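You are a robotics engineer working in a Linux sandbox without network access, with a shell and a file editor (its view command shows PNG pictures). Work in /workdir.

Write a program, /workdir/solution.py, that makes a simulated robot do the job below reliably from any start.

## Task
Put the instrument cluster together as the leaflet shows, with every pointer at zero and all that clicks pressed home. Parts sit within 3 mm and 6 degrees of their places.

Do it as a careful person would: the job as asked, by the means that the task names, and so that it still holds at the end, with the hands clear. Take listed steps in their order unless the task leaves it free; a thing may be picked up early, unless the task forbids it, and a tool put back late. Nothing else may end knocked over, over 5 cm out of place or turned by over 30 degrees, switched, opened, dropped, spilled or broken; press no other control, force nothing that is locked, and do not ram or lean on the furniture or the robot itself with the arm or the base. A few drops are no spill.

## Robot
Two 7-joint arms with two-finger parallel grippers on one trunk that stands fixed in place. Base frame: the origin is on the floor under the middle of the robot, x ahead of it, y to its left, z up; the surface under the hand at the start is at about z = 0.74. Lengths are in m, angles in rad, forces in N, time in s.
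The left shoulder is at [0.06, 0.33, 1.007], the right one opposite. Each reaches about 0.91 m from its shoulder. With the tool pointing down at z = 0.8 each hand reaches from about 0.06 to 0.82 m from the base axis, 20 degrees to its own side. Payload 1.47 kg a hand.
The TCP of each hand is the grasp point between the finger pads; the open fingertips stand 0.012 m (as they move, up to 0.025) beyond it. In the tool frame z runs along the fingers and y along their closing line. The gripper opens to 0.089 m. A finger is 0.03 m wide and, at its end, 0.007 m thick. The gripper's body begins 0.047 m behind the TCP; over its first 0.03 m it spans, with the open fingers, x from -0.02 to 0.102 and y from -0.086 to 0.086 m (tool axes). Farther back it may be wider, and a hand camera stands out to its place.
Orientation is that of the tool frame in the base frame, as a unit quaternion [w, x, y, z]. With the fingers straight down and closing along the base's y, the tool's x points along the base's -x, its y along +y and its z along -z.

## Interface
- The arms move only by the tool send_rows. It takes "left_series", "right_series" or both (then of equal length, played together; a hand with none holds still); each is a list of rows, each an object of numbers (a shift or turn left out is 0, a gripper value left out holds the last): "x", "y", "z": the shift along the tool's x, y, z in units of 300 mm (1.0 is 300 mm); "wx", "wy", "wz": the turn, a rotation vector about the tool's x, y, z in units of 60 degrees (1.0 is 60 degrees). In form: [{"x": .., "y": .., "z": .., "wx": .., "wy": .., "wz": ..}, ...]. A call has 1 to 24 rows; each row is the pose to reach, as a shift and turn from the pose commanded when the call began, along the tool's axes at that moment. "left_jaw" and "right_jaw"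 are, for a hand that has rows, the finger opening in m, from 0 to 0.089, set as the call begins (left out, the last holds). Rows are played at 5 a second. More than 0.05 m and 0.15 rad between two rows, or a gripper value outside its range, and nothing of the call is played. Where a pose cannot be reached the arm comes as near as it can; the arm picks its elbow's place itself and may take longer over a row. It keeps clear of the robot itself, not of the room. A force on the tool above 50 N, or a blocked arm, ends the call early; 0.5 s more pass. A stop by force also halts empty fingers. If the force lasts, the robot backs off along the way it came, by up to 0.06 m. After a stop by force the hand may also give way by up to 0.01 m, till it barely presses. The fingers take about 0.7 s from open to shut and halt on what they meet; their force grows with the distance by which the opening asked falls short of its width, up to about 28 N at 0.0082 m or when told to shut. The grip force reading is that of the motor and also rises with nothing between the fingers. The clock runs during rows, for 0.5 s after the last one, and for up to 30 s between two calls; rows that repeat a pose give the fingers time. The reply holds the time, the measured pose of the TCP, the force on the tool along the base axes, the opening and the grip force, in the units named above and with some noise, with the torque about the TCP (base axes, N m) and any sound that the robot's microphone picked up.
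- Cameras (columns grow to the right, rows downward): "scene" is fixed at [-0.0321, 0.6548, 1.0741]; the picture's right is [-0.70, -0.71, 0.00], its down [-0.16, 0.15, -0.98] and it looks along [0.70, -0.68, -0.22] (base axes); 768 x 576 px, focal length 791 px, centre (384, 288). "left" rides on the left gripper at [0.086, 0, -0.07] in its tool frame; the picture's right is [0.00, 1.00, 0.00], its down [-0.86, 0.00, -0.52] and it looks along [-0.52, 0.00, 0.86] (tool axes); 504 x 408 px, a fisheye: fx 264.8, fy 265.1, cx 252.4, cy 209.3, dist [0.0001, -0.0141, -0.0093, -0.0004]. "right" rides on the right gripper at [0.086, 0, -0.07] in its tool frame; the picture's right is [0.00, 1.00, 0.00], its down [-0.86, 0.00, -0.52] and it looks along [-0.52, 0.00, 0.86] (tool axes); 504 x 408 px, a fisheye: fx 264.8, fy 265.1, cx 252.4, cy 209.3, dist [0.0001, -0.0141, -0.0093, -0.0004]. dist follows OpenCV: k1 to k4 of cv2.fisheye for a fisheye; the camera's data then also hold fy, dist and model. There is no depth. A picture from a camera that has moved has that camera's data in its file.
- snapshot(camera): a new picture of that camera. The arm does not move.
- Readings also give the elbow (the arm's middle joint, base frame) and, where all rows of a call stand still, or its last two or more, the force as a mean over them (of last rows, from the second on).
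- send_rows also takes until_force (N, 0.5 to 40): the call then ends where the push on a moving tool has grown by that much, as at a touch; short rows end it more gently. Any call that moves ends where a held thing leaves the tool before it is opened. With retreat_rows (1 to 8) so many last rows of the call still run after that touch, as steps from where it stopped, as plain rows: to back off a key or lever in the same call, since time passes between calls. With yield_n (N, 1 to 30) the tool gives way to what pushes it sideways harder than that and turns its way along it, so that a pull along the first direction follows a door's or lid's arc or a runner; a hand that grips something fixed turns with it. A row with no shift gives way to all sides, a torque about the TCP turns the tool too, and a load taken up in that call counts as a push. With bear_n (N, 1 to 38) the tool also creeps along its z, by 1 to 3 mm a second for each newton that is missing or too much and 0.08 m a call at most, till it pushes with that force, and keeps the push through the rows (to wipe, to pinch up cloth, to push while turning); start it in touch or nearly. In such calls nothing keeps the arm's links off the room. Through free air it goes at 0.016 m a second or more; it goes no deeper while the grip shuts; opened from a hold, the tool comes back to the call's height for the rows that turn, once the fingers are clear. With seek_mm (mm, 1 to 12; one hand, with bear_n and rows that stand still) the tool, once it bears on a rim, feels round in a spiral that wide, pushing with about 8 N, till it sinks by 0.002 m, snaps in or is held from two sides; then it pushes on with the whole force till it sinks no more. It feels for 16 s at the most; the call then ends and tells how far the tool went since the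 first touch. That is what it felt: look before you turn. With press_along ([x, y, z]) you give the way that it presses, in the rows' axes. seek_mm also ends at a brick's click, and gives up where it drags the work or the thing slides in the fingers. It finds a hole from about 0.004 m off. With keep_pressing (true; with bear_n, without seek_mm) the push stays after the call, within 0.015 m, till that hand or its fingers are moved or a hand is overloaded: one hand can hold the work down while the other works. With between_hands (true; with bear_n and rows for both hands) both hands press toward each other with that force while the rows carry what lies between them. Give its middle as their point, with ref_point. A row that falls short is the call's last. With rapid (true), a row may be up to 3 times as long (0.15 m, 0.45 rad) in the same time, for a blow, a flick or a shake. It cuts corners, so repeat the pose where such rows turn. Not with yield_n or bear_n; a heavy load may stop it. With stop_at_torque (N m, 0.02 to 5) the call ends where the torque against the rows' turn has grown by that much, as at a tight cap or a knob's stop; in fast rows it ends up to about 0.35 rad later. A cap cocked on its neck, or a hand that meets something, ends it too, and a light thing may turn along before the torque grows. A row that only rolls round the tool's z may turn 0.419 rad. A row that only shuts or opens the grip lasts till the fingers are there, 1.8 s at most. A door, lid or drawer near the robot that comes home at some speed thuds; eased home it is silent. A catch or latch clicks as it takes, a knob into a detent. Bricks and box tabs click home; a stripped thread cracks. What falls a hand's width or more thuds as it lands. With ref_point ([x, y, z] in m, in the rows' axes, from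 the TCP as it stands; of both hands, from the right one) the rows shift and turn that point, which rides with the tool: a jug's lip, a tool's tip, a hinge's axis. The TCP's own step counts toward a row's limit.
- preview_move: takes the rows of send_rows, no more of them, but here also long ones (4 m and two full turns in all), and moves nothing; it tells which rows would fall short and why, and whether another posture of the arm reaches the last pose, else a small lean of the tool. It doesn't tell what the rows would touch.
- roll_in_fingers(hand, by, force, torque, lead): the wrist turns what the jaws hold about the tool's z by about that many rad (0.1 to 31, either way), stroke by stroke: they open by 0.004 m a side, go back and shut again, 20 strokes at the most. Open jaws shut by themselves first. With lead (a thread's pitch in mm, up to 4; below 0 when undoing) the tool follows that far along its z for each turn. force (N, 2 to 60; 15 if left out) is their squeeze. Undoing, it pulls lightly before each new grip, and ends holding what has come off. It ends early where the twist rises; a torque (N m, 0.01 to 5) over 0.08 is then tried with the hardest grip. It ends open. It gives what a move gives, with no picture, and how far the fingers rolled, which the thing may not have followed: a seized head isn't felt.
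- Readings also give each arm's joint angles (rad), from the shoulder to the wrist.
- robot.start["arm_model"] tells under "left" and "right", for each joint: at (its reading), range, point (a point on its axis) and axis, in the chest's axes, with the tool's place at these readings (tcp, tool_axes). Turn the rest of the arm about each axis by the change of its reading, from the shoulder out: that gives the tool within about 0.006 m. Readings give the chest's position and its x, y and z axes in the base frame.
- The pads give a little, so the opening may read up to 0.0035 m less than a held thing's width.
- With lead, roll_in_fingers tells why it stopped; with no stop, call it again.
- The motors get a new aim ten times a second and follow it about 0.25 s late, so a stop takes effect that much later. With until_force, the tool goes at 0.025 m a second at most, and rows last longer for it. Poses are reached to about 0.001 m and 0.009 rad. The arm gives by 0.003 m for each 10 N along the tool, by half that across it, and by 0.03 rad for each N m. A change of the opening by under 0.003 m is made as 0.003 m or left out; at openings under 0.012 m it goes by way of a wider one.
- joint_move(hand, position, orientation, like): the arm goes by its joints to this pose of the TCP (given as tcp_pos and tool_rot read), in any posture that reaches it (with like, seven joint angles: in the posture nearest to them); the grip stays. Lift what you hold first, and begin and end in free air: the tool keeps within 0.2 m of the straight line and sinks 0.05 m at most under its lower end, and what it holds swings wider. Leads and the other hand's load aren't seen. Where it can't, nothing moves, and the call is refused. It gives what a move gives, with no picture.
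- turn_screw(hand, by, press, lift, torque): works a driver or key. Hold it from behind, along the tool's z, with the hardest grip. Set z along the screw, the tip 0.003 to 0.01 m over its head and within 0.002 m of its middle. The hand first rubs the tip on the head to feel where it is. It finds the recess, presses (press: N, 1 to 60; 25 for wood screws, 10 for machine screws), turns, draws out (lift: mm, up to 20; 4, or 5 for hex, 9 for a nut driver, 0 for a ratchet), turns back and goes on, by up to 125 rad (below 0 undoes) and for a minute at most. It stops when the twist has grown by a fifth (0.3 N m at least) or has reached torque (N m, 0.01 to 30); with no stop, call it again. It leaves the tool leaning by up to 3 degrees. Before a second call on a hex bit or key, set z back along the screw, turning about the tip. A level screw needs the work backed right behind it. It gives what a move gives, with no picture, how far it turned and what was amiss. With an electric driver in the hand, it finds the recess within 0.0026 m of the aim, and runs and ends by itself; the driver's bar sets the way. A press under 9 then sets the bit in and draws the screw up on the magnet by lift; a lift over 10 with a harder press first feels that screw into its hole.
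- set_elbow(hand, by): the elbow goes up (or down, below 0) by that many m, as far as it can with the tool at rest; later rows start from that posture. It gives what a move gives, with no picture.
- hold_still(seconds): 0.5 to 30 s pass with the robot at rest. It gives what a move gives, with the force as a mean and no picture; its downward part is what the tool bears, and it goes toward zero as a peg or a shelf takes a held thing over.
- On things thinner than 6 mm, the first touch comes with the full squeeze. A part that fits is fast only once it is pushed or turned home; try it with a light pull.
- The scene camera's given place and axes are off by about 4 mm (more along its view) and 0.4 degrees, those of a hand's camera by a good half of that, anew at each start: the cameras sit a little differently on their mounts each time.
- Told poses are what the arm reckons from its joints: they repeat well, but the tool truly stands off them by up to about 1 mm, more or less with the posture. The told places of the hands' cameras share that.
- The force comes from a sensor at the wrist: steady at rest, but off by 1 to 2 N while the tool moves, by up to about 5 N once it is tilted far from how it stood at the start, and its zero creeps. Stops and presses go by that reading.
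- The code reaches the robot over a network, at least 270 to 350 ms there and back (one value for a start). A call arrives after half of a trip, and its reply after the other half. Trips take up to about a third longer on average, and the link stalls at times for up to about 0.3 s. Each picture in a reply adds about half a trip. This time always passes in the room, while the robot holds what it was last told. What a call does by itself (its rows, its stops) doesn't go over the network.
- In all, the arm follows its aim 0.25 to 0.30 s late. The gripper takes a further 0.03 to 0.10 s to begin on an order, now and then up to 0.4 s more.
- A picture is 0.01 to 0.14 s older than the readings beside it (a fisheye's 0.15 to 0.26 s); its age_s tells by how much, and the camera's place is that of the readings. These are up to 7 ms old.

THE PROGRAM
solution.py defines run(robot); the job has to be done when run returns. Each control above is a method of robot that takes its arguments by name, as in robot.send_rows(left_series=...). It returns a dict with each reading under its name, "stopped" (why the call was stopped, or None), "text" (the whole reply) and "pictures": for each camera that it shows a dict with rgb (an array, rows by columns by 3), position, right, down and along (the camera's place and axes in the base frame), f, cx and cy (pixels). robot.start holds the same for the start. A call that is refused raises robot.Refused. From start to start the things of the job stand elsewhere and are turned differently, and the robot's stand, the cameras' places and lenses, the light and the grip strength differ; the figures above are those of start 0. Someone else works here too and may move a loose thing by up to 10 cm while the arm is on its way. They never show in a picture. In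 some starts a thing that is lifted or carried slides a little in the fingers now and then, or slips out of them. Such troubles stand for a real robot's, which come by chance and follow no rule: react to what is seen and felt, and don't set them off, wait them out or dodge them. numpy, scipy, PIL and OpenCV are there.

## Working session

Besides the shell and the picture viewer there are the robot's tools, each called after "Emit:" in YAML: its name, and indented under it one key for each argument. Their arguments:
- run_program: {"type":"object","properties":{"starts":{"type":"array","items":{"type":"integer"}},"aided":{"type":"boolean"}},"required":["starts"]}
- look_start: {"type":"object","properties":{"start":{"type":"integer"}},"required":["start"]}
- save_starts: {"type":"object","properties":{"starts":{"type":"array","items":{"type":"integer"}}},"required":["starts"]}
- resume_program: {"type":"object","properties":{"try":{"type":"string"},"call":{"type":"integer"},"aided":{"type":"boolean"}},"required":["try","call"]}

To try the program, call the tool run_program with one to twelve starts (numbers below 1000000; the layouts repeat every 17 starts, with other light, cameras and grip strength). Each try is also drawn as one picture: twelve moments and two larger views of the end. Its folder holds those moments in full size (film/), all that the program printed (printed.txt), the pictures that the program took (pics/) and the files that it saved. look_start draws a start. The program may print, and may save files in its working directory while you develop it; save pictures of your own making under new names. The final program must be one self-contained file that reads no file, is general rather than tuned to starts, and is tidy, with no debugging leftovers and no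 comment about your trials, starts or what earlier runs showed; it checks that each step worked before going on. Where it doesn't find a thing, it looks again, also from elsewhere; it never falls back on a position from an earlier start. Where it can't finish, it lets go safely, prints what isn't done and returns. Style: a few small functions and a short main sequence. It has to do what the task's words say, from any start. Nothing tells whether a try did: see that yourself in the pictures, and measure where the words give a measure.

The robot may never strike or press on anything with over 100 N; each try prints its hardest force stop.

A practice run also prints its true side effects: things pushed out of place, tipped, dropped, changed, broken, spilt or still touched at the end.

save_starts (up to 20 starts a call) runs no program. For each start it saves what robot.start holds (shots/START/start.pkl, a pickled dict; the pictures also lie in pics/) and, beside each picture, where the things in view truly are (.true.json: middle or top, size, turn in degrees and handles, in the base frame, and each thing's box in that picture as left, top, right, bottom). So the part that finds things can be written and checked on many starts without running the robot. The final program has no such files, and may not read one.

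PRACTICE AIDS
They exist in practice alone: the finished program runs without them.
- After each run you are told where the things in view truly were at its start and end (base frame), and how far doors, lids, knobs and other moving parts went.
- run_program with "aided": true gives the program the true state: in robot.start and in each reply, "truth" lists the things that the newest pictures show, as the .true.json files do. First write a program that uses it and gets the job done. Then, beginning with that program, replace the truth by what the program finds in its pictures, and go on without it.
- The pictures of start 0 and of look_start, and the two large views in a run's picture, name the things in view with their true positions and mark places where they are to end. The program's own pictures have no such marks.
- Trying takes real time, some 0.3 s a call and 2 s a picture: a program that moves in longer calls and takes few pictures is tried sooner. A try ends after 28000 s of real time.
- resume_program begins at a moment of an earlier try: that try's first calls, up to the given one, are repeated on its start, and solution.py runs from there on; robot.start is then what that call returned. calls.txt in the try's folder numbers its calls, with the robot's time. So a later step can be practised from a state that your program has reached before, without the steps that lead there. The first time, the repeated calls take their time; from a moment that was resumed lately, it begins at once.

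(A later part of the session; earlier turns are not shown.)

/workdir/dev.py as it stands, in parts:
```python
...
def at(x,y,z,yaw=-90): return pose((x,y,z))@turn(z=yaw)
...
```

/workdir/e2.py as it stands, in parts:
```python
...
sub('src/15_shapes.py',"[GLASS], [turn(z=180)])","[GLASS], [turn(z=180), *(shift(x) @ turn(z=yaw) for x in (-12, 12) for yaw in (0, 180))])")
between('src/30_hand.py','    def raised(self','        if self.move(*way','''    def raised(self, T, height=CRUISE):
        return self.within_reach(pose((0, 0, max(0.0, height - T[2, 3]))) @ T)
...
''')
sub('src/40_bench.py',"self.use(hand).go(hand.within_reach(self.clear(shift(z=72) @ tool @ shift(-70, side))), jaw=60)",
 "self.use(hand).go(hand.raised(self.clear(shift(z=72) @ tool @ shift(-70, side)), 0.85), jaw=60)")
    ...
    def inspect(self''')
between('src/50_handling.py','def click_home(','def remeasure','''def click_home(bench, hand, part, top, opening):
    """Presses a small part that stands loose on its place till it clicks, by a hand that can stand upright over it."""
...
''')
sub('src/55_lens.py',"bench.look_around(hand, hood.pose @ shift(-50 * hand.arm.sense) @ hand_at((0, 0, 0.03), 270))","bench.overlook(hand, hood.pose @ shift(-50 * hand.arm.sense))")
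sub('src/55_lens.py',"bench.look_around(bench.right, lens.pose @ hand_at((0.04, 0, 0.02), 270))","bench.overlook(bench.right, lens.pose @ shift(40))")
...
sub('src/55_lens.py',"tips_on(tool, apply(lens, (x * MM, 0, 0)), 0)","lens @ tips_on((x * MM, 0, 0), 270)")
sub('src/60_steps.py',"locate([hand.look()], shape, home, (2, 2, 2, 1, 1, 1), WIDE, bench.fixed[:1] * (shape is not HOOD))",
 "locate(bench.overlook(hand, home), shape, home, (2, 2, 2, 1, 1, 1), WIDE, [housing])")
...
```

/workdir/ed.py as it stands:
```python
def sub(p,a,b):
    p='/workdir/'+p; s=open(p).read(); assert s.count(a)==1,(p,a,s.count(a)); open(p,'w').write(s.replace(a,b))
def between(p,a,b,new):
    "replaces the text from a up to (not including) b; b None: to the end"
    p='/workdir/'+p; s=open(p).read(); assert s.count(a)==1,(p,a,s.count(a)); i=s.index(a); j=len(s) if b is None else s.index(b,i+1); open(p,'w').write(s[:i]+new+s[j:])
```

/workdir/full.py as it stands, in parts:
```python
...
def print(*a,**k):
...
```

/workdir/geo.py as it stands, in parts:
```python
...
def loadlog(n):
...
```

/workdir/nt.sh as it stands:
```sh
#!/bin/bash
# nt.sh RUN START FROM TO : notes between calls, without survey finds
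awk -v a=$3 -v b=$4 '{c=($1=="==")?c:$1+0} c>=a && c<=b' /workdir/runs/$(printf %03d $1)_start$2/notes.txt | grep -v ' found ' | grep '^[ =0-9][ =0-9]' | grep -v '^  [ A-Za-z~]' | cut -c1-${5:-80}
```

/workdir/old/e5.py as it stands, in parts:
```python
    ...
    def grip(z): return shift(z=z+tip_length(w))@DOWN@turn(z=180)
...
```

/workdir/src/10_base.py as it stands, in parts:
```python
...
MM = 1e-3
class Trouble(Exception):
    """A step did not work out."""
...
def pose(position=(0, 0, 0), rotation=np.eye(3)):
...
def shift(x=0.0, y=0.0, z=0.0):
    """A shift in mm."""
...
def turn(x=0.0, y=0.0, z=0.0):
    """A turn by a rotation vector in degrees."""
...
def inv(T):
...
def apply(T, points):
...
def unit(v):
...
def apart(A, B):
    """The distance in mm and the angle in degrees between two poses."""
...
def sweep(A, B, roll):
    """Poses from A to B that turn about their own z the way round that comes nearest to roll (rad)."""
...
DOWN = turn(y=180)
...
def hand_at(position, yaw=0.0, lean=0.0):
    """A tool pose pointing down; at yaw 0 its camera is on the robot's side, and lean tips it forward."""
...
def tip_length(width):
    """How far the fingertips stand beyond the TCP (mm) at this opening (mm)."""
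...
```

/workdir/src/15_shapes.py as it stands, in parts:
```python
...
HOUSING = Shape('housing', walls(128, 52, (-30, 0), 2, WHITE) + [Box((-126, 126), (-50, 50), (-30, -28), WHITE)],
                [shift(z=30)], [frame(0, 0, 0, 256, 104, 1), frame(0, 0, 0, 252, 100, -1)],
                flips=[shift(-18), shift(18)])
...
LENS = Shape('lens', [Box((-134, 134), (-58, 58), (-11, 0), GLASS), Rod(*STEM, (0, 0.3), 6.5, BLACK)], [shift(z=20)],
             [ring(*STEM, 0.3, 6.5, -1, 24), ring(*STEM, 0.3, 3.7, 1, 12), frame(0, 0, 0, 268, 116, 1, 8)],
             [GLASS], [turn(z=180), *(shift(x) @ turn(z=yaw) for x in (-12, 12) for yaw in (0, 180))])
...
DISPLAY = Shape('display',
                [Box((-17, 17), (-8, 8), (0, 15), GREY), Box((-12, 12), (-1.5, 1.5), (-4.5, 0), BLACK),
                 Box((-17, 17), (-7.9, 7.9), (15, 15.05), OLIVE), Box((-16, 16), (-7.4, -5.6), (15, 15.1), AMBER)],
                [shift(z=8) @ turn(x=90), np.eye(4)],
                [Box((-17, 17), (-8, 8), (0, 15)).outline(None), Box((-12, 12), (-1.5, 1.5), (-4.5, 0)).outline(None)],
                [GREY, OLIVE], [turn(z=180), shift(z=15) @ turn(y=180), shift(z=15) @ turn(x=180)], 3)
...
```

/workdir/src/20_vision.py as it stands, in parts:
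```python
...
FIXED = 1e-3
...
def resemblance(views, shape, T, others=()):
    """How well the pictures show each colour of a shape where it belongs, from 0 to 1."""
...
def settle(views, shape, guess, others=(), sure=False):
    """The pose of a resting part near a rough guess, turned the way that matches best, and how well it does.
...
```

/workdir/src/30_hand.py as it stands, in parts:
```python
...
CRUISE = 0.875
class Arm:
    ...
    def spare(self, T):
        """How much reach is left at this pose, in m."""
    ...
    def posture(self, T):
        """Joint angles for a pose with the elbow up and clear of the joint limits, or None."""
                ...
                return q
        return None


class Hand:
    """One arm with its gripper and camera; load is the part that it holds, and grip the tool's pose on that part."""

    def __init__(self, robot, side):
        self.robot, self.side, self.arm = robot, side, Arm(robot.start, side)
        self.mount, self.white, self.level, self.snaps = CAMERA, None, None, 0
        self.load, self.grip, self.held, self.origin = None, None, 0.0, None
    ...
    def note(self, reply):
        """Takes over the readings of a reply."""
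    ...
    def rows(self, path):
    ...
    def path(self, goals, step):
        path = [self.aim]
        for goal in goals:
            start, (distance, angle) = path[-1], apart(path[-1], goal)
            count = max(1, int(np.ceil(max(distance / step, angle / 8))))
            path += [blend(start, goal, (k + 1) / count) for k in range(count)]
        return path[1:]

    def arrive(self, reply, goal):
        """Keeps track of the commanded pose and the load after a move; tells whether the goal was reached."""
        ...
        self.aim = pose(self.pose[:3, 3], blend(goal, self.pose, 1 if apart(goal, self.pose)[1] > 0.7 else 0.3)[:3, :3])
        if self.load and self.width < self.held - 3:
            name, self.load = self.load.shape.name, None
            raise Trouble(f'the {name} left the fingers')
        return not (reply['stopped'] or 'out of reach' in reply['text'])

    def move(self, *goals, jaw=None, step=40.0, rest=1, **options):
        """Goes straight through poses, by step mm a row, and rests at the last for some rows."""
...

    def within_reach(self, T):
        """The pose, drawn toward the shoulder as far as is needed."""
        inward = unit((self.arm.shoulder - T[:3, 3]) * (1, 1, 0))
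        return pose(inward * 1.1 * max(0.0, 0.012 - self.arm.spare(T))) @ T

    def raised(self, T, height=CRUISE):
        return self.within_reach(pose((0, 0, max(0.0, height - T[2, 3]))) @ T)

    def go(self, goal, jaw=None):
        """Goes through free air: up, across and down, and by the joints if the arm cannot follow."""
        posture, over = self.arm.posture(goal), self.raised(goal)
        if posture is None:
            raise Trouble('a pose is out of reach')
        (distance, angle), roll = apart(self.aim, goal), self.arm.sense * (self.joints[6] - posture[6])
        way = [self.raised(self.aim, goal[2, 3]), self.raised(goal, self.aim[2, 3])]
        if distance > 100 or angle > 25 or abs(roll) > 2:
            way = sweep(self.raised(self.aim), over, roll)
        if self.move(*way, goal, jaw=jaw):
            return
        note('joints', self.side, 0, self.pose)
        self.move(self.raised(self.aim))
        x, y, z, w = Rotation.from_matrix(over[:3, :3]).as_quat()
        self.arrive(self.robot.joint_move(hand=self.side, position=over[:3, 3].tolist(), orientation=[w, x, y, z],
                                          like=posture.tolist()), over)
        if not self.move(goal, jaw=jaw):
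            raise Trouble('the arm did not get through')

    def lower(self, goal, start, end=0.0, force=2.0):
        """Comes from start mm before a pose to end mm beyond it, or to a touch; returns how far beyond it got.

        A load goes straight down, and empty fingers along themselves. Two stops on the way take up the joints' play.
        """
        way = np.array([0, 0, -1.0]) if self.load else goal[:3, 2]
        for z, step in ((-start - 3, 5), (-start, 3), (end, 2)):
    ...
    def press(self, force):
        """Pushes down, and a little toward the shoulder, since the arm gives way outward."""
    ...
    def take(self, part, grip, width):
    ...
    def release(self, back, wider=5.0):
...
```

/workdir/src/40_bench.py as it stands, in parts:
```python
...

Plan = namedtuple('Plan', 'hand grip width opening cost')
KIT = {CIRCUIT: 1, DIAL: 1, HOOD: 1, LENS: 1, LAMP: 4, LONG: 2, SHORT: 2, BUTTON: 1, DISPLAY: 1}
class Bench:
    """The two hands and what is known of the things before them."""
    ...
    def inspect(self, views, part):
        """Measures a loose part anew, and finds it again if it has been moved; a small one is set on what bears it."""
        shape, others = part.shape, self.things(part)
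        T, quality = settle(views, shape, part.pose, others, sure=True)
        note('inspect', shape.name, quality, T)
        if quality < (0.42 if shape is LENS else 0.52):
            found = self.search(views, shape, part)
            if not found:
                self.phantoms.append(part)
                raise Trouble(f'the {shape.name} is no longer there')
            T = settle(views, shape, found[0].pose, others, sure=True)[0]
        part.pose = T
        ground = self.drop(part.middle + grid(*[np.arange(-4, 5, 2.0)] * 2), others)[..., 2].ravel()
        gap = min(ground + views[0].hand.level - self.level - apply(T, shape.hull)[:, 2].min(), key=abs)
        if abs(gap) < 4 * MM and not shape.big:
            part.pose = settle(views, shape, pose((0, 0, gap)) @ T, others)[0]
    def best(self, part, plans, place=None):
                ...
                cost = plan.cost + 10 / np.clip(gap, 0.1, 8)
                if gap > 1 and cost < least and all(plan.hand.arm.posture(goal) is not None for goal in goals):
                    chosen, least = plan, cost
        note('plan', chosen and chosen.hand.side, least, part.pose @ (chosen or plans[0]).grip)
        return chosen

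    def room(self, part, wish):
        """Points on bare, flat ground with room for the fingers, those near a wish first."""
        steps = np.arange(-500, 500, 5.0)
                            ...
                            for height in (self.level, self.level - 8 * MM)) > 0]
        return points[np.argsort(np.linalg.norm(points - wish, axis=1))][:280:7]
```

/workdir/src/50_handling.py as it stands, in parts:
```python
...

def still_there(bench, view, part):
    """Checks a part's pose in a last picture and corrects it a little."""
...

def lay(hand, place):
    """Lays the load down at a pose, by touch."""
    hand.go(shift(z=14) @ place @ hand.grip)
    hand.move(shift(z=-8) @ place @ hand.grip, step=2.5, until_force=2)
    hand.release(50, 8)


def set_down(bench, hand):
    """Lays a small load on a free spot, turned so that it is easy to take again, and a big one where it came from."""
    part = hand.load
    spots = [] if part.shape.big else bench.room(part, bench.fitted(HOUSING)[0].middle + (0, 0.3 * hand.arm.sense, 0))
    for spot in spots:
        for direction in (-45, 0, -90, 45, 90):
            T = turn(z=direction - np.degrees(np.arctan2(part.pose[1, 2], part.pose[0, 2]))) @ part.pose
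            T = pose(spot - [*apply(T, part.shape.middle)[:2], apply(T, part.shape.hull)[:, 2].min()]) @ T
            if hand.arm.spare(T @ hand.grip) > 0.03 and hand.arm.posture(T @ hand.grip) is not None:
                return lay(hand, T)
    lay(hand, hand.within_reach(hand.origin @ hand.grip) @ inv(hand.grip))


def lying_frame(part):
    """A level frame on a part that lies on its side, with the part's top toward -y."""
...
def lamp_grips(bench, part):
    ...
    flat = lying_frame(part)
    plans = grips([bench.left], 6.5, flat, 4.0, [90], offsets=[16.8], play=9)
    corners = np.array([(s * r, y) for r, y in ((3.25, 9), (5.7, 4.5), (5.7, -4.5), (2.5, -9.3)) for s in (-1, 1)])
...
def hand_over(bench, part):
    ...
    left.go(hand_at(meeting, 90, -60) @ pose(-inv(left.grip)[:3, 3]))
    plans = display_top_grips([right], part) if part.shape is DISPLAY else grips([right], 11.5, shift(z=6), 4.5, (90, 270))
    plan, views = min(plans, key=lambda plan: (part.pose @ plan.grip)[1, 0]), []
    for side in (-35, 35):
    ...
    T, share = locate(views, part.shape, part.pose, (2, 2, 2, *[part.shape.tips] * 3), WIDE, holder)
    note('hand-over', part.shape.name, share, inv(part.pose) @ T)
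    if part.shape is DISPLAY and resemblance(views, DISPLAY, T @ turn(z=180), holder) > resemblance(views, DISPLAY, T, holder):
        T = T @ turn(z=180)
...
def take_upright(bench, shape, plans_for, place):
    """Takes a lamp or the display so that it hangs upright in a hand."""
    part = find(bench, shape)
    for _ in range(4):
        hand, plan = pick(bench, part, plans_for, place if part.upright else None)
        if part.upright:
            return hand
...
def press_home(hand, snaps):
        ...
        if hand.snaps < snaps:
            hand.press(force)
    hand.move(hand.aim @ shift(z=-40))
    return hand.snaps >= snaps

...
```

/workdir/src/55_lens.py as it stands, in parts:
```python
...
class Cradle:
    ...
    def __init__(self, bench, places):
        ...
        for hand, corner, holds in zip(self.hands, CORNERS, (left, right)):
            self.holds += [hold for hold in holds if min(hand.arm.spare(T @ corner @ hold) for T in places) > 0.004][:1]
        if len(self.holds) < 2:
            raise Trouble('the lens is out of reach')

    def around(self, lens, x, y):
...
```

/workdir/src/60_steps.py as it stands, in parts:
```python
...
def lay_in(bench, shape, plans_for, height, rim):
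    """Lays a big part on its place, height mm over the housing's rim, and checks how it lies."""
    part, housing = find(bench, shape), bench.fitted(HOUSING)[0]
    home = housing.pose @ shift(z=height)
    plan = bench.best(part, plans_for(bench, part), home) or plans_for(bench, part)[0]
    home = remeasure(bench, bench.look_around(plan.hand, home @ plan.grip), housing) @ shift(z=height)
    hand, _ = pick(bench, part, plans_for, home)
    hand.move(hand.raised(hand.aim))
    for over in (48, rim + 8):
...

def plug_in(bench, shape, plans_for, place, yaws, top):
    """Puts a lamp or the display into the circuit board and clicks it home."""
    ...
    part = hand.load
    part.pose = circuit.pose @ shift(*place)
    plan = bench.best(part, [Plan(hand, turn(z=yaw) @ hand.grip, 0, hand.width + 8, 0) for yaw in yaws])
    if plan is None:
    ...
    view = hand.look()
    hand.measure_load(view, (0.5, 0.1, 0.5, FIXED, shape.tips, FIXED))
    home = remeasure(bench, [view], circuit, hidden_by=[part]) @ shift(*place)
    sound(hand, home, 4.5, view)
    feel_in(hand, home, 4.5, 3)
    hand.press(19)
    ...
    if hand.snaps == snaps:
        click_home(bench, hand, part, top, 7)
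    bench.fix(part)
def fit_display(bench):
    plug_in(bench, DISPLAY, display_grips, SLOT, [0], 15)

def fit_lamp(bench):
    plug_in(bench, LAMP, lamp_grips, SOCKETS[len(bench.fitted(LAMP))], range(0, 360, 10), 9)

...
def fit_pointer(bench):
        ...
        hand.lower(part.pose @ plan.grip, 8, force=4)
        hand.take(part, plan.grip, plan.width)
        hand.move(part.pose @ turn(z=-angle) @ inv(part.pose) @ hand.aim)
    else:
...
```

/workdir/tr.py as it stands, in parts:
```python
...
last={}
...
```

```bash
cd /workdir && cat > t44.py <<'E'
from dev import *
L=loadlog('26:4'); st=L[0][3]
class R: start=st
b=Bench(R)
lenses={0:(634,-424,-96,503,-80),2:(691,-352,-80,553,-30),4:(690,-305,-81,553,20),10:(710,-246,-86,553,70),14:(750,-373,-84,603,-30),9:(655,-405,-94,503,-80),7:(593,-403,-81,453,-80),6:(545,-385,-90,403,-80)}
tips=tip_length(24)
for n,(x,y,yaw,hx,hy) in lenses.items():
  for flip in (0,180):
    lens=at(x/1e3,y/1e3,.768,yaw+flip); home=at(hx/1e3,hy/1e3,.798)
    if flip: continue
    for lean,depth in ((20, 5), (26, 4.5), (31, 3)):
        hold=turn(z=45) @ shift(12, 0, -depth) @ turn(y=-lean) @ DOWN @ turn(z=180) @ shift(-15, 0, 0.9 - tips)
        G=[shift(z=z)@lens@CORNERS[0]@hold for z in (0,30,55,100)]
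        P=[b.left.arm.posture(g) for g in G]
        print(n,lean,[round(b.left.arm.spare(g)*1e3,1) for g in G],[None if p is None else p.round(1).tolist() for p in P[:2]])
    for lean in (0,9,18):
        hold=turn(z=225) @ shift(12) @ turn(y=lean) @ DOWN @ shift(15, 0, 8 - tips)
        G=[shift(z=z)@lens@CORNERS[1]@hold for z in (0,30,55,100)]+[home@CORNERS[1]@hold]
        P=[b.right.arm.posture(g) for g in G]
        print('   R',lean,[round(b.right.arm.spare(g)*1e3,1) for g in G],[None if p is None else p.round(1).tolist() for p in P[:2]+P[4:]])
print(b.left.arm.limits)
E
OMP_NUM_THREADS=1 python3 t44.py; ./nt.sh 26 4 500 540
```

```text
0 20 [np.float64(2.2), np.float64(2.4), np.float64(1.5), np.float64(-2.5)] [[0.9, 1.3, 0.0, 0.6, 0.0, 0.9, -0.0], [0.9, 1.3, 0.0, 0.6, 0.0, 0.9, -0.0]]
0 26 [np.float64(23.8), np.float64(24.9), np.float64(24.8), np.float64(22.0)] [[0.9, 1.2, 0.0, 1.0, 0.0, 0.6, -0.1], [0.9, 1.1, 0.0, 1.0, 0.0, 0.6, -0.1]]
0 31 [np.float64(39.5), np.float64(41.5), np.float64(42.0), np.float64(40.4)] [[0.9, 1.1, 0.0, 1.1, 0.0, 0.4, -0.1], [0.9, 1.0, 0.0, 1.1, 0.0, 0.4, -0.1]]
   R 0 [np.float64(60.6), np.float64(58.6), np.float64(55.7), np.float64(47.9), np.float64(204.8)] [[-0.4, 0.9, -0.0, 1.3, -0.0, 1.0, 0.5], [-0.4, 0.8, -0.0, 1.3, -0.0, 1.0, 0.5], [0.2, 0.4, -0.0, 2.0, 0.0, 0.7, 1.0]]
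   R 9 [np.float64(96.0), np.float64(94.4), np.float64(91.8), np.float64(84.4), np.float64(226.2)] [[-0.3, 0.8, -0.0, 1.5, -0.1, 0.7, 0.6], [-0.3, 0.7, -0.0, 1.5, -0.1, 0.8, 0.6], [0.3, 0.3, -0.0, 2.1, -0.2, 0.6, 1.2]]
   R 18 [np.float64(128.6), np.float64(127.9), np.float64(125.9), np.float64(119.5), np.float64(244.8)] [[-0.3, 0.7, -0.0, 1.7, -0.3, 0.5, 0.8], [-0.3, 0.6, -0.0, 1.7, -0.3, 0.6, 0.8], [0.3, 0.3, -0.0, 2.2, -0.5, 0.6, 1.5]]
2 20 [np.float64(27.0), np.float64(27.2), np.float64(26.3), np.float64(22.1)] [[0.8, 1.1, -0.0, 1.0, -0.1, 0.7, 0.3], [0.8, 1.1, -0.0, 1.0, -0.1, 0.8, 0.3]]
2 26 [np.float64(48.2), np.float64(49.4), np.float64(49.2), np.float64(46.2)] [[0.8, 1.0, -0.0, 1.2, -0.2, 0.5, 0.3], [0.8, 1.0, -0.0, 1.2, -0.2, 0.5, 0.3]]
2 31 [np.float64(63.6), np.float64(65.7), np.float64(66.2), np.float64(64.4)] [[0.8, 1.0, -0.0, 1.3, -0.3, 0.3, 0.4], [0.8, 0.9, -0.0, 1.3, -0.3, 0.4, 0.4]]
   R 0 [np.float64(-5.0), np.float64(-6.8), np.float64(-9.4), np.float64(-16.5), np.float64(144.2)] [None, None, [0.3, 0.5, -0.0, 1.8, -0.0, 0.8, 1.1]]
   R 9 [np.float64(32.6), np.float64(31.2), np.float64(28.9), np.float64(22.3), np.float64(163.2)] [[-0.2, 1.0, -0.0, 1.0, -0.1, 0.9, 0.5], [-0.2, 1.0, -0.0, 1.0, -0.1, 1.0, 0.5], [0.3, 0.5, -0.0, 1.9, -0.2, 0.7, 1.3]]
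   R 18 [np.float64(67.5), np.float64(66.9), np.float64(65.2), np.float64(59.6), np.float64(179.7)] [[-0.2, 0.9, -0.0, 1.3, -0.2, 0.6, 0.6], [-0.2, 0.8, -0.0, 1.3, -0.2, 0.7, 0.6], [0.4, 0.5, -0.0, 1.9, -0.5, 0.7, 1.5]]
4 20 [np.float64(60.8), np.float64(61.1), np.float64(60.1), np.float64(55.6)] [[0.8, 0.9, -0.0, 1.3, -0.1, 0.6, 0.2], [0.8, 0.9, -0.0, 1.3, -0.1, 0.6, 0.2]]
4 26 [np.float64(82.1), np.float64(83.4), np.float64(83.2), np.float64(80.1)] [[0.8, 0.9, -0.0, 1.4, -0.1, 0.4, 0.2], [0.8, 0.8, -0.0, 1.4, -0.1, 0.4, 0.2]]
4 31 [np.float64(97.6), np.float64(99.8), np.float64(100.4), np.float64(98.6)] [[0.8, 0.9, -0.0, 1.5, -0.2, 0.2, 0.3], [0.8, 0.8, -0.0, 1.5, -0.2, 0.3, 0.3]]
   R 0 [np.float64(5.9), np.float64(4.0), np.float64(1.4), np.float64(-5.8), np.float64(128.1)] [[-0.1, 1.2, -0.0, 0.7, -0.0, 1.3, 0.5], [-0.1, 1.2, -0.0, 0.6, -0.0, 1.3, 0.5], [0.4, 0.6, -0.0, 1.7, -0.0, 0.9, 1.2]]
   R 9 [np.float64(42.0), np.float64(40.6), np.float64(38.2), np.float64(31.5), np.float64(144.0)] [[-0.1, 1.0, -0.0, 1.1, -0.1, 0.9, 0.6], [-0.1, 0.9, -0.0, 1.1, -0.1, 1.0, 0.6], [0.4, 0.5, -0.0, 1.8, -0.2, 0.8, 1.3]]
   R 18 [np.float64(75.5), np.float64(74.8), np.float64(73.1), np.float64(67.3), np.float64(157.5)] [[-0.1, 0.9, -0.0, 1.4, -0.3, 0.6, 0.7], [-0.1, 0.8, -0.0, 1.4, -0.2, 0.7, 0.7], [0.5, 0.5, -0.0, 1.8, -0.4, 0.8, 1.6]]
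10 20 [np.float64(79.7), np.float64(80.0), np.float64(79.0), np.float64(74.4)] [[0.6, 0.9, 0.0, 1.4, 0.0, 0.5, -0.1], [0.6, 0.8, 0.0, 1.4, 0.0, 0.6, -0.1]]
10 26 [np.float64(101.1), np.float64(102.5), np.float64(102.3), np.float64(99.1)] [[0.6, 0.8, 0.0, 1.5, 0.1, 0.3, -0.1], [0.6, 0.8, 0.0, 1.5, 0.1, 0.4, -0.1]]
10 31 [np.float64(116.6), np.float64(118.9), np.float64(119.6), np.float64(117.7)] [[0.6, 0.8, 0.0, 1.6, 0.1, 0.2, -0.2], [0.6, 0.8, 0.0, 1.6, 0.1, 0.2, -0.2]]
   R 0 [np.float64(2.6), np.float64(0.7), np.float64(-2.0), np.float64(-9.1), np.float64(108.4)] [[-0.1, 1.2, -0.0, 0.6, -0.0, 1.3, 0.6], [-0.1, 1.2, -0.0, 0.5, -0.0, 1.4, 0.6], [0.4, 0.6, -0.0, 1.6, -0.0, 0.9, 1.2]]
   R 9 [np.float64(35.0), np.float64(33.5), np.float64(31.2), np.float64(24.4), np.float64(121.3)] [[-0.0, 1.0, -0.0, 1.1, -0.1, 0.9, 0.7], [-0.0, 1.0, -0.0, 1.1, -0.1, 1.0, 0.7], [0.5, 0.6, -0.0, 1.6, -0.2, 0.8, 1.4]]
   R 18 [np.float64(64.9), np.float64(64.1), np.float64(62.3), np.float64(56.4), np.float64(131.8)] [[-0.0, 0.9, -0.0, 1.3, -0.3, 0.7, 0.9], [-0.0, 0.8, -0.0, 1.3, -0.3, 0.8, 0.9], [0.5, 0.6, -0.0, 1.7, -0.4, 0.8, 1.6]]
14 20 [np.float64(-31.0), np.float64(-30.8), np.float64(-31.7), np.float64(-35.5)] [None, None]
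14 26 [np.float64(-9.5), np.float64(-8.4), np.float64(-8.5), np.float64(-11.2)] [None, None]
14 31 [np.float64(6.3), np.float64(8.2), np.float64(8.7), np.float64(7.2)] [[0.8, 1.3, -0.0, 0.7, -0.1, 0.6, 0.1], [0.8, 1.3, -0.0, 0.7, -0.1, 0.6, 0.1]]
   R 0 [np.float64(-59.5), np.float64(-61.3), np.float64(-63.7), np.float64(-70.2), np.float64(96.3)] [None, None, [0.3, 0.7, -0.0, 1.5, -0.0, 0.9, 1.1]]
   R 9 [np.float64(-22.9), np.float64(-24.2), np.float64(-26.3), np.float64(-32.4), np.float64(116.3)] [None, None, [0.3, 0.6, -0.0, 1.6, -0.2, 0.8, 1.2]]
   R 18 [np.float64(11.2), np.float64(10.6), np.float64(9.1), np.float64(3.9), np.float64(133.9)] [[-0.2, 1.2, -0.0, 0.8, -0.2, 0.9, 0.6], [-0.2, 1.1, -0.0, 0.8, -0.2, 1.0, 0.6], [0.3, 0.6, -0.0, 1.7, -0.4, 0.8, 1.4]]
9 20 [np.float64(4.5), np.float64(4.7), np.float64(3.8), np.float64(-0.2)] [[0.8, 1.3, 0.0, 0.7, 0.0, 0.9, -0.0], [0.8, 1.2, 0.0, 0.7, 0.0, 0.9, -0.0]]
9 26 [np.float64(26.0), np.float64(27.2), np.float64(27.0), np.float64(24.3)] [[0.8, 1.1, 0.0, 1.0, 0.0, 0.6, -0.0], [0.8, 1.1, 0.0, 1.0, 0.0, 0.6, -0.0]]
9 31 [np.float64(41.7), np.float64(43.8), np.float64(44.3), np.float64(42.7)] [[0.8, 1.1, 0.0, 1.1, 0.0, 0.4, -0.1], [0.8, 1.0, 0.0, 1.1, 0.0, 0.4, -0.1]]
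   R 0 [np.float64(43.2), np.float64(41.2), np.float64(38.4), np.float64(30.8), np.float64(204.8)] [[-0.3, 0.9, -0.0, 1.1, -0.0, 1.1, 0.5], [-0.3, 0.9, -0.0, 1.1, -0.0, 1.1, 0.5], [0.2, 0.4, -0.0, 2.0, 0.0, 0.7, 1.0]]
   R 9 [np.float64(78.4), np.float64(76.8), np.float64(74.3), np.float64(67.1), np.float64(226.2)] [[-0.3, 0.8, -0.0, 1.4, -0.1, 0.8, 0.6], [-0.3, 0.8, -0.0, 1.4, -0.1, 0.8, 0.6], [0.3, 0.3, -0.0, 2.1, -0.2, 0.6, 1.2]]
   R 18 [np.float64(110.9), np.float64(110.2), np.float64(108.3), np.float64(102.0), np.float64(244.8)] [[-0.3, 0.7, -0.0, 1.6, -0.3, 0.6, 0.8], [-0.3, 0.7, -0.0, 1.6, -0.3, 0.6, 0.8], [0.3, 0.3, -0.0, 2.2, -0.5, 0.6, 1.5]]
7 20 [np.float64(49.1), np.float64(49.3), np.float64(48.2), np.float64(43.8)] [[1.0, 1.0, -0.0, 1.2, -0.2, 0.6, 0.5], [1.0, 0.9, -0.0, 1.2, -0.2, 0.7, 0.4]]
7 26 [np.float64(69.6), np.float64(70.7), np.float64(70.5), np.float64(67.3)] [[1.0, 0.9, -0.0, 1.3, -0.3, 0.5, 0.6], [1.0, 0.9, -0.0, 1.3, -0.3, 0.5, 0.6]]
7 31 [np.float64(84.5), np.float64(86.5), np.float64(87.0), np.float64(85.0)] [[1.0, 0.9, -0.0, 1.4, -0.5, 0.3, 0.7], [1.0, 0.9, -0.0, 1.4, -0.4, 0.4, 0.7]]
   R 0 [np.float64(78.7), np.float64(76.5), np.float64(73.5), np.float64(65.5), np.float64(253.0)] [[-0.3, 0.8, -0.0, 1.4, -0.0, 0.9, 0.3], [-0.3, 0.8, -0.0, 1.4, -0.0, 1.0, 0.3], [0.2, 0.2, -0.0, 2.2, 0.0, 0.7, 1.0]]
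   R 9 [np.float64(117.7), np.float64(116.0), np.float64(113.4), np.float64(105.8), np.float64(273.4)] [[-0.3, 0.7, -0.0, 1.6, -0.1, 0.7, 0.4], [-0.3, 0.6, -0.0, 1.6, -0.1, 0.7, 0.4], [0.3, 0.2, -0.0, 2.3, -0.3, 0.6, 1.3]]
   R 18 [np.float64(153.9), np.float64(153.3), np.float64(151.3), np.float64(144.8), np.float64(290.9)] [[-0.3, 0.6, -0.0, 1.8, -0.2, 0.4, 0.5], [-0.3, 0.6, -0.0, 1.8, -0.2, 0.5, 0.5], [0.3, 0.2, -0.0, 2.4, -0.6, 0.6, 1.6]]
6 20 [np.float64(91.9), np.float64(92.1), np.float64(91.1), np.float64(86.4)] [[0.9, 0.8, -0.0, 1.5, -0.1, 0.5, 0.3], [0.9, 0.8, -0.0, 1.5, -0.1, 0.5, 0.2]]
6 26 [np.float64(113.0), np.float64(114.4), np.float64(114.2), np.float64(110.9)] [[0.9, 0.8, -0.0, 1.6, -0.2, 0.3, 0.4], [0.9, 0.7, -0.0, 1.6, -0.2, 0.3, 0.3]]
6 31 [np.float64(128.4), np.float64(130.7), np.float64(131.3), np.float64(129.3)] [[1.0, 0.8, -0.0, 1.7, -0.3, 0.1, 0.5], [1.0, 0.7, -0.0, 1.7, -0.3, 0.2, 0.5]]
   R 0 [np.float64(145.8), np.float64(143.3), np.float64(140.0), np.float64(130.9), np.float64(300.7)] [[-0.3, 0.6, -0.0, 1.8, -0.0, 0.8, 0.4], [-0.3, 0.5, -0.0, 1.8, -0.0, 0.8, 0.4], [0.3, 0.1, -0.0, 2.4, 0.0, 0.6, 1.1]]
   R 9 [np.float64(182.7), np.float64(180.8), np.float64(177.8), np.float64(169.1), np.float64(320.0)] [[-0.3, 0.5, -0.0, 1.9, -0.1, 0.6, 0.6], [-0.3, 0.4, -0.0, 1.9, -0.1, 0.6, 0.6], [0.3, 0.1, -0.0, 2.5, -0.3, 0.5, 1.3]]
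   R 18 [np.float64(216.8), np.float64(216.0), np.float64(213.7), np.float64(206.0), np.float64(335.9)] [[-0.3, 0.5, -0.0, 2.1, -0.4, 0.3, 0.8], [-0.3, 0.4, -0.0, 2.1, -0.4, 0.4, 0.8], [0.4, 0.0, -0.0, 2.5, -0.6, 0.5, 1.7]]
[[-3.054 -2.025 -3.054 -0.052 -3.054 -1.658 -3.054]
 [ 3.054  2.059  3.054  3.159  3.054  3.107  3.054]]
500 still hood 0.73 0 -0.1 0 0 0 0.1
507 in hand hood 1.00 0 0 -1 -0.1 0 0
509 in hand hood 0.90 0 0 -0.1 0.1 0 0
511 in hand hood 0.98 0 0 0 0 0 0
514 over  -0.46 0.2 0.7 -0.5 0 0 0
520 lies hood 0.99 -0.1 0.1 -1.1 0.2 0 -0.1
== lens (call 520, cpu 99)
525 remeasure hood 0.94 0.5 -1 -1.5 0 0 0.1
530 remeasure hood 1.00 -0.1 0.9 1.1 0 0 -0.1
534 inspect lens 0.56 690.6 -304.8 768.3 -81.4 0
534 !! lens: a pose is out of reach
== lens (call 537, cpu 100)
```

```bash
cd /workdir && ./nt.sh 26 6 90 112; cat > t45.py <<'E'
from dev import *
L=loadlog('26:6'); st=L[0][3]
class R: start=st
b=Bench(R); h=b.left
for x in (0.2,0.24,0.28,0.32,0.36):
    s=''
    for yaw in range(0,360,30):
        q=h.arm.posture(hand_at((x,0.168,0.85),yaw))
        s+=' %12s'%('-' if q is None else '%.1f/%.1f/%.1f'%(q[1],q[2],q[6]))
    print(x,s)
print(h.arm.posture(hand_at((0.24,0.168,0.85),180)),h.arm.posture(hand_at((0.28,0.168,0.85),180)))
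E
OMP_NUM_THREADS=1 python3 t45.py; python3 tr.py 26:6 lamp 0 110
```

```text
 94 plan right 1.67 374.6 -79.2 789.9 180 180
 97 in hand display 0.87 0 0 0.2 0 -0.3 0
 97 remeasure circuit board 0.93 -0.2 0.3 -0.3 0 0 -0.2
100 touch display 0.01 374.6 -75.2 794.3 -179.9 179.4
103 over  1.30 0.2 -0.2 1.3 0 0.2 -0.2
105 pressed display 1.00 0.1 0.1 0.2 0.2 0.1 -0.1
== lamp (call 107, cpu 88)
107 plan left 2.93 294.5 161.6 775.4 19.6 180
109 !! lamp: a pose is out of reach
== lamp (call 111, cpu 88)
0.2  -0.9/-0.6/-1.9            - -1.0/-0.6/-0.8            -            -            -            - -1.0/0.7/0.9            - -1.8/-1.1/-2.9 -1.1/0.9/2.3 -1.4/1.0/2.7
0.24  -0.7/-0.0/-2.4 -0.7/-0.0/-1.9 -0.7/-0.0/-1.4 -0.7/-0.0/-0.8 -0.7/-0.0/-0.3 -0.7/-0.0/0.2 -0.7/-0.0/0.7 -0.7/-0.0/1.3 -0.7/-0.0/1.8 -0.7/-0.0/2.3 -0.7/0.0/2.8 -0.7/-0.2/-2.8
0.28  -0.5/0.0/-2.5 -0.5/0.0/-2.0 -0.5/0.0/-1.5 -0.5/0.0/-0.9 -0.5/0.0/-0.4 -0.5/0.0/0.1 -0.5/0.0/0.6 -0.5/0.0/1.2 -0.5/0.0/1.7 -0.5/0.0/2.2 -0.5/0.0/2.7 -0.5/-0.4/-2.8
0.32  -0.4/0.0/-2.6 -0.4/0.0/-2.1 -0.4/0.0/-1.5 -0.4/0.0/-1.0 -0.4/0.0/-0.5 -0.4/0.0/0.0 -0.4/0.0/0.6 -0.4/0.0/1.1 -0.4/0.0/1.6 -0.4/0.0/2.1 -0.4/0.0/2.7 -0.4/-0.6/-2.8
0.36  -0.2/0.0/-2.6 -0.2/0.0/-2.1 -0.2/0.0/-1.6 -0.2/0.0/-1.1 -0.2/0.0/-0.6 -0.2/0.0/-0.0 -0.2/0.0/0.5 -0.2/0.0/1.0 -0.2/0.0/1.5 -0.2/0.0/2.1 -0.2/0.0/2.6 -0.3/0.8/2.8
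[ 0.734 -0.662 -0.001  2.973 -0.001  0.831  0.733] [ 0.635 -0.508  0.     2.879  0.     0.77   0.635]
0 blue dial lamp (0.648, -0.036, 0.746) 150.0 90 [0.74, 0.752]
0 blue dial lamp (0.351, 0.262, 0.754) 19.0 90 [0.748, 0.76]
0 blue dial lamp (0.315, 0.168, 0.754) -71.0 90 [0.748, 0.76]
0 blue dial lamp (0.633, 0.082, 0.746) 62.0 90 [0.74, 0.752]
51 blue dial lamp (0.352, 0.262, 0.754) 13.0 90 [0.747, 0.761]
```

```bash
cd /workdir && grep -h 'hand-over\|touch \|pressed' runs/026_start*/notes.txt | awk '{print $2,$3,$4,$5,$6,$7,$8,$9,$10}' | sed 's/touch \([a-z]*\) \([-0-9.]*\).*/touch \2/; s/pressed [a-z]* /P /' | tr '\n' ';' | sed 's/hand-over/\nH/g' | cut -c1-150
```

```text
H display 0.84 -0.4 -1.3 -0.7 0 0.4 0;touch 0.34;P 1.00 0.6 -0.2 1.1 0.2 0 0.1;
H lamp 0.61 1 0.9 -1.5 0 0 0;touch 0.61;P 1.00 0 -0.3 -0.1 -0.2 0.3 -0.1;
H lamp 0.70 0 0.2 -1.4 0 0 0;touch 0.31;P 1.00 0.3 -0.1 0.1 0.1 0.1 0;
H lamp 0.73 -0.6 -0.7 -1.2 0 0 0;touch 0.66;P 1.00 -0.4 -0.2 0.2 0 0 0.1;
H display 0.83 -2.1 -1 -1.8 2 -1.8 -1.9;touch 0.07;P 0.00 -1 -0.2 2.9 0.1 0.2 -0.1;
H lamp 0.63 1.4 0.7 -0.6 0 0 0;touch -0.14;P 1.00 -0.2 0.1 -0.3 0 0 0;
H lamp 0.32 1.2 1.1 -0.2 0 0 0;touch 1.94;
H lamp 0.31 0 0.2 -0.2 0 0 0;touch 2.46;
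H lamp 0.53 3 1.2 -1 0 0 0;touch -0.41;P 1.00 -0.8 0.2 0 0.1 -0.1 0.1;
H display 0.92 -0.2 1.4 -1.9 -0.3 0.3 0;touch 0.45;P 1.00 -0.8 0.1 0.2 0.3 0.3 0.1;
H lamp 0.60 1.4 1.1 0 0 0 0;
H lamp 0.75 -0.1 1.4 -2.8 0 0 0;touch 1.10;P 1.00 -0.4 0.8 0.2 0 -0.1 0.1;
H lamp 0.75 0.6 2.8 -2.6 0 0 0;touch 0.51;P 0.00 0.9 0.5 1.3 -0.1 0.2 0.2;
H lamp 0.65 0 1.2 -1.4 0 0 0;
H display 0.82 0.3 0.7 -2.1 0.3 -0.6 7.4;touch -0.40;P 1.00 -0.5 0.1 0.3 0 0.1 0.3;
H lamp 0.77 0.3 1.9 -2.3 0 0 0;touch 0.82;P 1.00 -0.8 -0.5 0.4 -0.2 0.2 -0.1;
H lamp 0.68 1.3 1.5 -2 0 0 0;touch 1.31;P 1.00 0.9 0.3 0.6 0.3 0.3 -0.1;
H lamp 0.69 0.1 1.8 -2.1 0 0 0;touch 1.11;P 1.00 -0.3 0.1 0.1 0.2 -0.2 0.1;
H lamp 0.47 -1.6 -1.5 3.7 0 0 0;
H display 0.87 -0.4 -2 -1.3 -0.6 -2.3 -2.6;touch 0.66;P 1.00 -0.4 0.2 0.4 -0.3 0.5 -0.4;
H lamp 0.78 0.8 3 -0.5 0 0 0;touch 0.47;P 1.00 0.1 -0.3 -0.1 -0.2 -0.4 -0.4;
H lamp 0.74 -0.1 2.7 0.5 0 0 0;touch -0.06;P 1.00 0 -0.2 0.1 -0.2 0 -0.1;
H lamp 0.81 1 3.2 0.1 0 0 0;touch 0.25;P 1.00 0 -0.3 -0.3 -0.8 -0.4 -0.1;
H lamp 0.63 0.1 2.2 -0.3 0 0 0;touch 0.20;P 1.00 0.2 -0.7 -0.3 0.1 -0.2 0.1;touch ;touch ;touch ;touch ;
H display 0.81 1 0.6 -2.4 -0.5 1.6 3.4;touch -1.00;
H display 0.85 -0.2 -1.3 -3.4 1.6 0.4 -0.2;touch 0.01;P 1.00 0.1 0.1 0.2 0.2 0.1 -0.1;
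H display 0.70 1.3 2.2 -0.8 0.7 1.4 1.1;touch 0.43;P 1.00 -0.2 -0.6 0.8 -0.2 0.3 0.1;
H lamp 0.70 0.9 1.8 -1.1 0 0 0;touch 0.41;P 1.00 0.4 -0.1 0.3 -0.3 0.4 0;
H lamp 0.74 1.5 1.9 0.5 0 0 0;touch -0.55;P 1.00 0.3 0.6 0.1 -0.3 -0.1 0.2;
H lamp 0.74 0.2 2.8 -0.7 0 0 0;touch 0.11;P 1.00 -0.2 0.1 0.2 0.1 -0.1 -0.1;
H lamp 0.67 1.2 2.5 -0.4 0 0 0;
```

```bash
cd /workdir && cat > e.py <<'E'
from ed import *
H='src/30_hand.py'
sub(H,"""        if self.load and self.width < self.held - 3:
            name, self.load = self.load.shape.name, None
            raise Trouble(f'the {name} left the fingers')
""","""        if self.load and self.width < self.held - 3:
            name, self.held = self.load.shape.name, self.width
            if self.width < 2:
                self.load = None
            raise Trouble(f'the {name} slipped')
""")
between(H,"    def within_reach(","    def lower(",'''    def within_reach(self, T):
        """The pose, moved toward the shoulder or away from it as far as is needed."""
        inward, spare = unit((self.arm.shoulder - T[:3, 3]) * (1, 1, 0)), self.arm.spare(T)
        return pose(inward * 1.1 * (np.clip(spare, 0.012, 0.44) - spare)) @ T

    def raised(self, T, height=CRUISE):
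        return self.within_reach(pose((0, 0, max(0.0, height - T[2, 3]))) @ T)

    def swing(self, goal, posture):
        """Goes by the joints, which keeps the elbow up, or else by rows."""
        x, y, z, w = Rotation.from_matrix(goal[:3, :3]).as_quat()
        try:
            self.arrive(self.robot.joint_move(hand=self.side, position=goal[:3, 3].tolist(), orientation=[w, x, y, z],
                                              like=posture.tolist()), goal)
        except self.robot.Refused:
            note('rows', self.side, 0, self.pose)
            self.move(*sweep(self.aim, goal, self.arm.sense * (self.joints[6] - posture[6])))

    def go(self, goal, jaw=None):
        """Goes through free air: up, across and down."""
        posture, (distance, angle) = self.arm.posture(goal), apart(self.aim, goal)
        if posture is None:
            raise Trouble('a pose is out of reach')
        way = [self.raised(self.aim, goal[2, 3]), self.raised(goal, self.aim[2, 3])]
        if distance > 100 or angle > 25 or np.abs(posture - self.joints).max() > 0.7:
            if jaw is not None or self.aim[2, 3] < CRUISE - 2 * MM:
                self.move(self.raised(self.aim), jaw=jaw, rest=0)
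            self.swing(self.raised(goal), posture)
            way = []
        if apart(self.aim, self.raised(goal))[0] > 20 and not way or not self.move(*way, goal, jaw=jaw, step=25):
            raise Trouble('the arm did not get through')

''')
B='src/40_bench.py'
sub(B,"Plan = namedtuple('Plan', 'hand grip width opening cost')","Plan = namedtuple('Plan', 'hand grip width opening cost slack', defaults=[0.0])")
sub(B,"""        shape, others = part.shape, self.things(part)
        T, quality = settle(views, shape, part.pose, others, sure=True)
        note('inspect', shape.name, quality, T)
        if quality < (0.42 if shape is LENS else 0.52):
            found = self.search(views, shape, part)
            if not found:
                self.phantoms.append(part)
                raise Trouble(f'the {shape.name} is no longer there')
            T = settle(views, shape, found[0].pose, others, sure=True)[0]
        part.pose = T
""","""        shape, others = part.shape, self.things(part)
        T, quality = settle(views, shape, part.pose, others, sure=True)
        note('inspect', shape.name, quality, T)
        if quality < (0.42 if shape is LENS else 0.52):
            for found in self.search(views, shape, part)[:1]:
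                T, quality = settle(views, shape, found.pose, others, sure=True)
                if quality > 0.3:
                    break
            else:
                self.phantoms.append(part)
                raise Trouble(f'the {shape.name} is no longer there')
        part.pose = T
""")
sub(B,"""                if gap > 1 and cost < least and all(plan.hand.arm.posture(goal) is not None for goal in goals):
                    chosen, least = plan, cost
""","""                for goal in goals:
                    if gap > 1 and cost < least:
                        cost += plan.hand.arm.strain(goal)
                if gap > 1 and cost < least:
                    chosen, least = plan, cost
""")
sub(H,'''        return None


class Hand''','''        return None

    def strain(self, T):
        """A cost for working near the end of the wrist's roll; it is endless where a pose cannot be taken."""
        q = self.posture(T)
        return np.inf if q is None else 8 * max(0.0, abs(q[6]) - 2.4) + 4 * abs(q[2])


class Hand''')
sub(B,'''    def room(self, part, wish):
        """Points on bare, flat ground with room for the fingers, those near a wish first."""''','''    def room(self, part):
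        """Points on bare, flat ground with room for the fingers, those just left of the housing first."""
        wish = self.fitted(HOUSING)[0].middle + (-0.03, 0.17, 0)''')
sub(B,"[:280:7]","[:700:7]")
F='src/50_handling.py'
sub(F,"""        hand.take(part, plan.grip, plan.width)
        hand.move(hand.within_reach(shift(z=20)""","""        if plan.slack:
            nestle(hand, part, plan)
        hand.take(part, plan.grip, plan.width)
        hand.move(hand.within_reach(shift(z=20)""")
sub(F,"def still_there(",'''def nestle(hand, part, plan):
    """Pushes the edges of the nearly shut fingers against a lamp's body, so that they hold all of its plug."""
    hand.move(hand.aim, jaw=plan.width + 2)
    hand.move(hand.aim @ shift(plan.slack + 1.2), step=1, until_force=2)
    part.pose = part.pose @ plan.grip @ shift((inv(part.pose @ plan.grip) @ hand.pose)[0, 3] / MM - plan.slack) @ inv(plan.grip)


def still_there(''')
between(F,"def lay(hand","def lying_frame",'''def lay(hand, place):
    """Lays the load down at a pose, by touch."""
    hand.go(hand.within_reach(shift(z=40) @ place @ hand.grip))
    hand.move(shift(z=20) @ place @ hand.grip, shift(z=-10) @ place @ hand.grip, step=3, until_force=2)
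    hand.release(50, 8)


def set_down(bench, hand):
    """Lays a small load on a free spot, turned so that it is easy to take again, and a big one where it came from."""
    part, origin = hand.load, hand.origin
    for spot in [] if part.shape.big else bench.room(part):
        for direction in (-90, -45, 0, 45, 90):
            T = turn(z=direction - np.degrees(np.arctan2(origin[1, 2], origin[0, 2]))) @ origin
            T = pose(spot - [*apply(T, part.shape.middle)[:2], apply(T, part.shape.hull)[:, 2].min()]) @ T
            if hand.arm.spare(T @ hand.grip) > 0.015 and hand.arm.strain(T @ hand.grip) < 2:
                return lay(hand, T)
    lay(hand, origin)


''')
sub(F,"plans = grips([bench.left], 6.5, flat, 4.0, [90], offsets=[16.8], play=9)","plans = [plan._replace(slack=2.1) for plan in grips([bench.left], 6.5, flat, 4.0, [90], offsets=[17.3], play=9)]")
sub(F,"""grips([right], 11.5, shift(z=6), 4.5, (90, 270))
    plan, views""","""grips([right], 11.5, shift(z=6), 4, (90, 270))
    plan, views""")
sub(F,"""    if part.shape is DISPLAY and resemblance(views, DISPLAY, T @""","""    if share < 0.4:
        right.move(right.aim @ shift(z=-40))
        raise Trouble(f'the {part.shape.name} has turned in the fingers')
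    if part.shape is DISPLAY and resemblance(views, DISPLAY, T @""")
sub(F,"""    part = find(bench, shape)
    for _ in range(4):
        hand, plan = pick(bench, part, plans_for, place if part.upright else None)
""","""    find(bench, shape)
    parts = [part for part in bench.loose if part.shape is shape]
    part = next((part for part in parts if bench.best(part, plans_for(bench, part))), parts[0])
    for _ in range(4):
        hand, plan = pick(bench, part, plans_for, place if part.upright else None)
""")
sub(F,"""            hand.press(force)
    hand.move(hand.aim @ shift(z=-40))
""","""            hand.press(force)
    hand.release(40, 8)
""")
L='src/55_lens.py'
sub(L,"""            self.holds += [hold for hold in holds if min(hand.arm.spare(T @ corner @ hold) for T in places) > 0.004][:1]
        if len(self.holds) < 2:
            raise Trouble('the lens is out of reach')
""","""            easy = [hold for hold in holds if min(hand.arm.spare(T @ corner @ hold) for T in places) > 0.02]
            self.holds.append(easy[0] if easy else holds[-1])
""")
S='src/60_steps.py'
sub(S,"def plug_in(bench, shape, plans_for, place, yaws, top):","def plug_in(bench, shape, plans_for, place, yaws, inside, top):")
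sub(S,"""    part.pose = circuit.pose @ shift(*place)
    plan =""","""    part.pose = circuit.pose @ shift(*place, 2)
    plan =""")
sub(S,"(0.5, 0.1, 0.5, FIXED, shape.tips, FIXED)","(0.5, 0.1, 0.5, FIXED, FIXED, FIXED)")
sub(S,"feel_in(hand, home, 4.5, 3)","feel_in(hand, home, 4.5, inside)")
sub(S,"SLOT, [0], 15)","SLOT, [0], 3.7, 15)")
sub(S,"range(0, 360, 10), 9)","range(0, 360, 10), 3, 9)")
sub(S,"click_home(bench, hand, part, top, 7)","click_home(bench, hand, part, top, 7.5)")
E
python3 e.py
sed -n '/def go/,/def lower/p' src/30_hand.py
```

```text
    def go(self, goal, jaw=None):
        """Goes through free air: up, across and down."""
        posture, (distance, angle) = self.arm.posture(goal), apart(self.aim, goal)
        if posture is None:
            raise Trouble('a pose is out of reach')
        way = [self.raised(self.aim, goal[2, 3]), self.raised(goal, self.aim[2, 3])]
        if distance > 100 or angle > 25 or np.abs(posture - self.joints).max() > 0.7:
            if jaw is not None or self.aim[2, 3] < CRUISE - 2 * MM:
                self.move(self.raised(self.aim), jaw=jaw, rest=0)
            self.swing(self.raised(goal), posture)
            way = []
        if apart(self.aim, self.raised(goal))[0] > 20 and not way or not self.move(*way, goal, jaw=jaw, step=25):
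            raise Trouble('the arm did not get through')

    def lower(self, goal, start, end=0.0, force=2.0):
```

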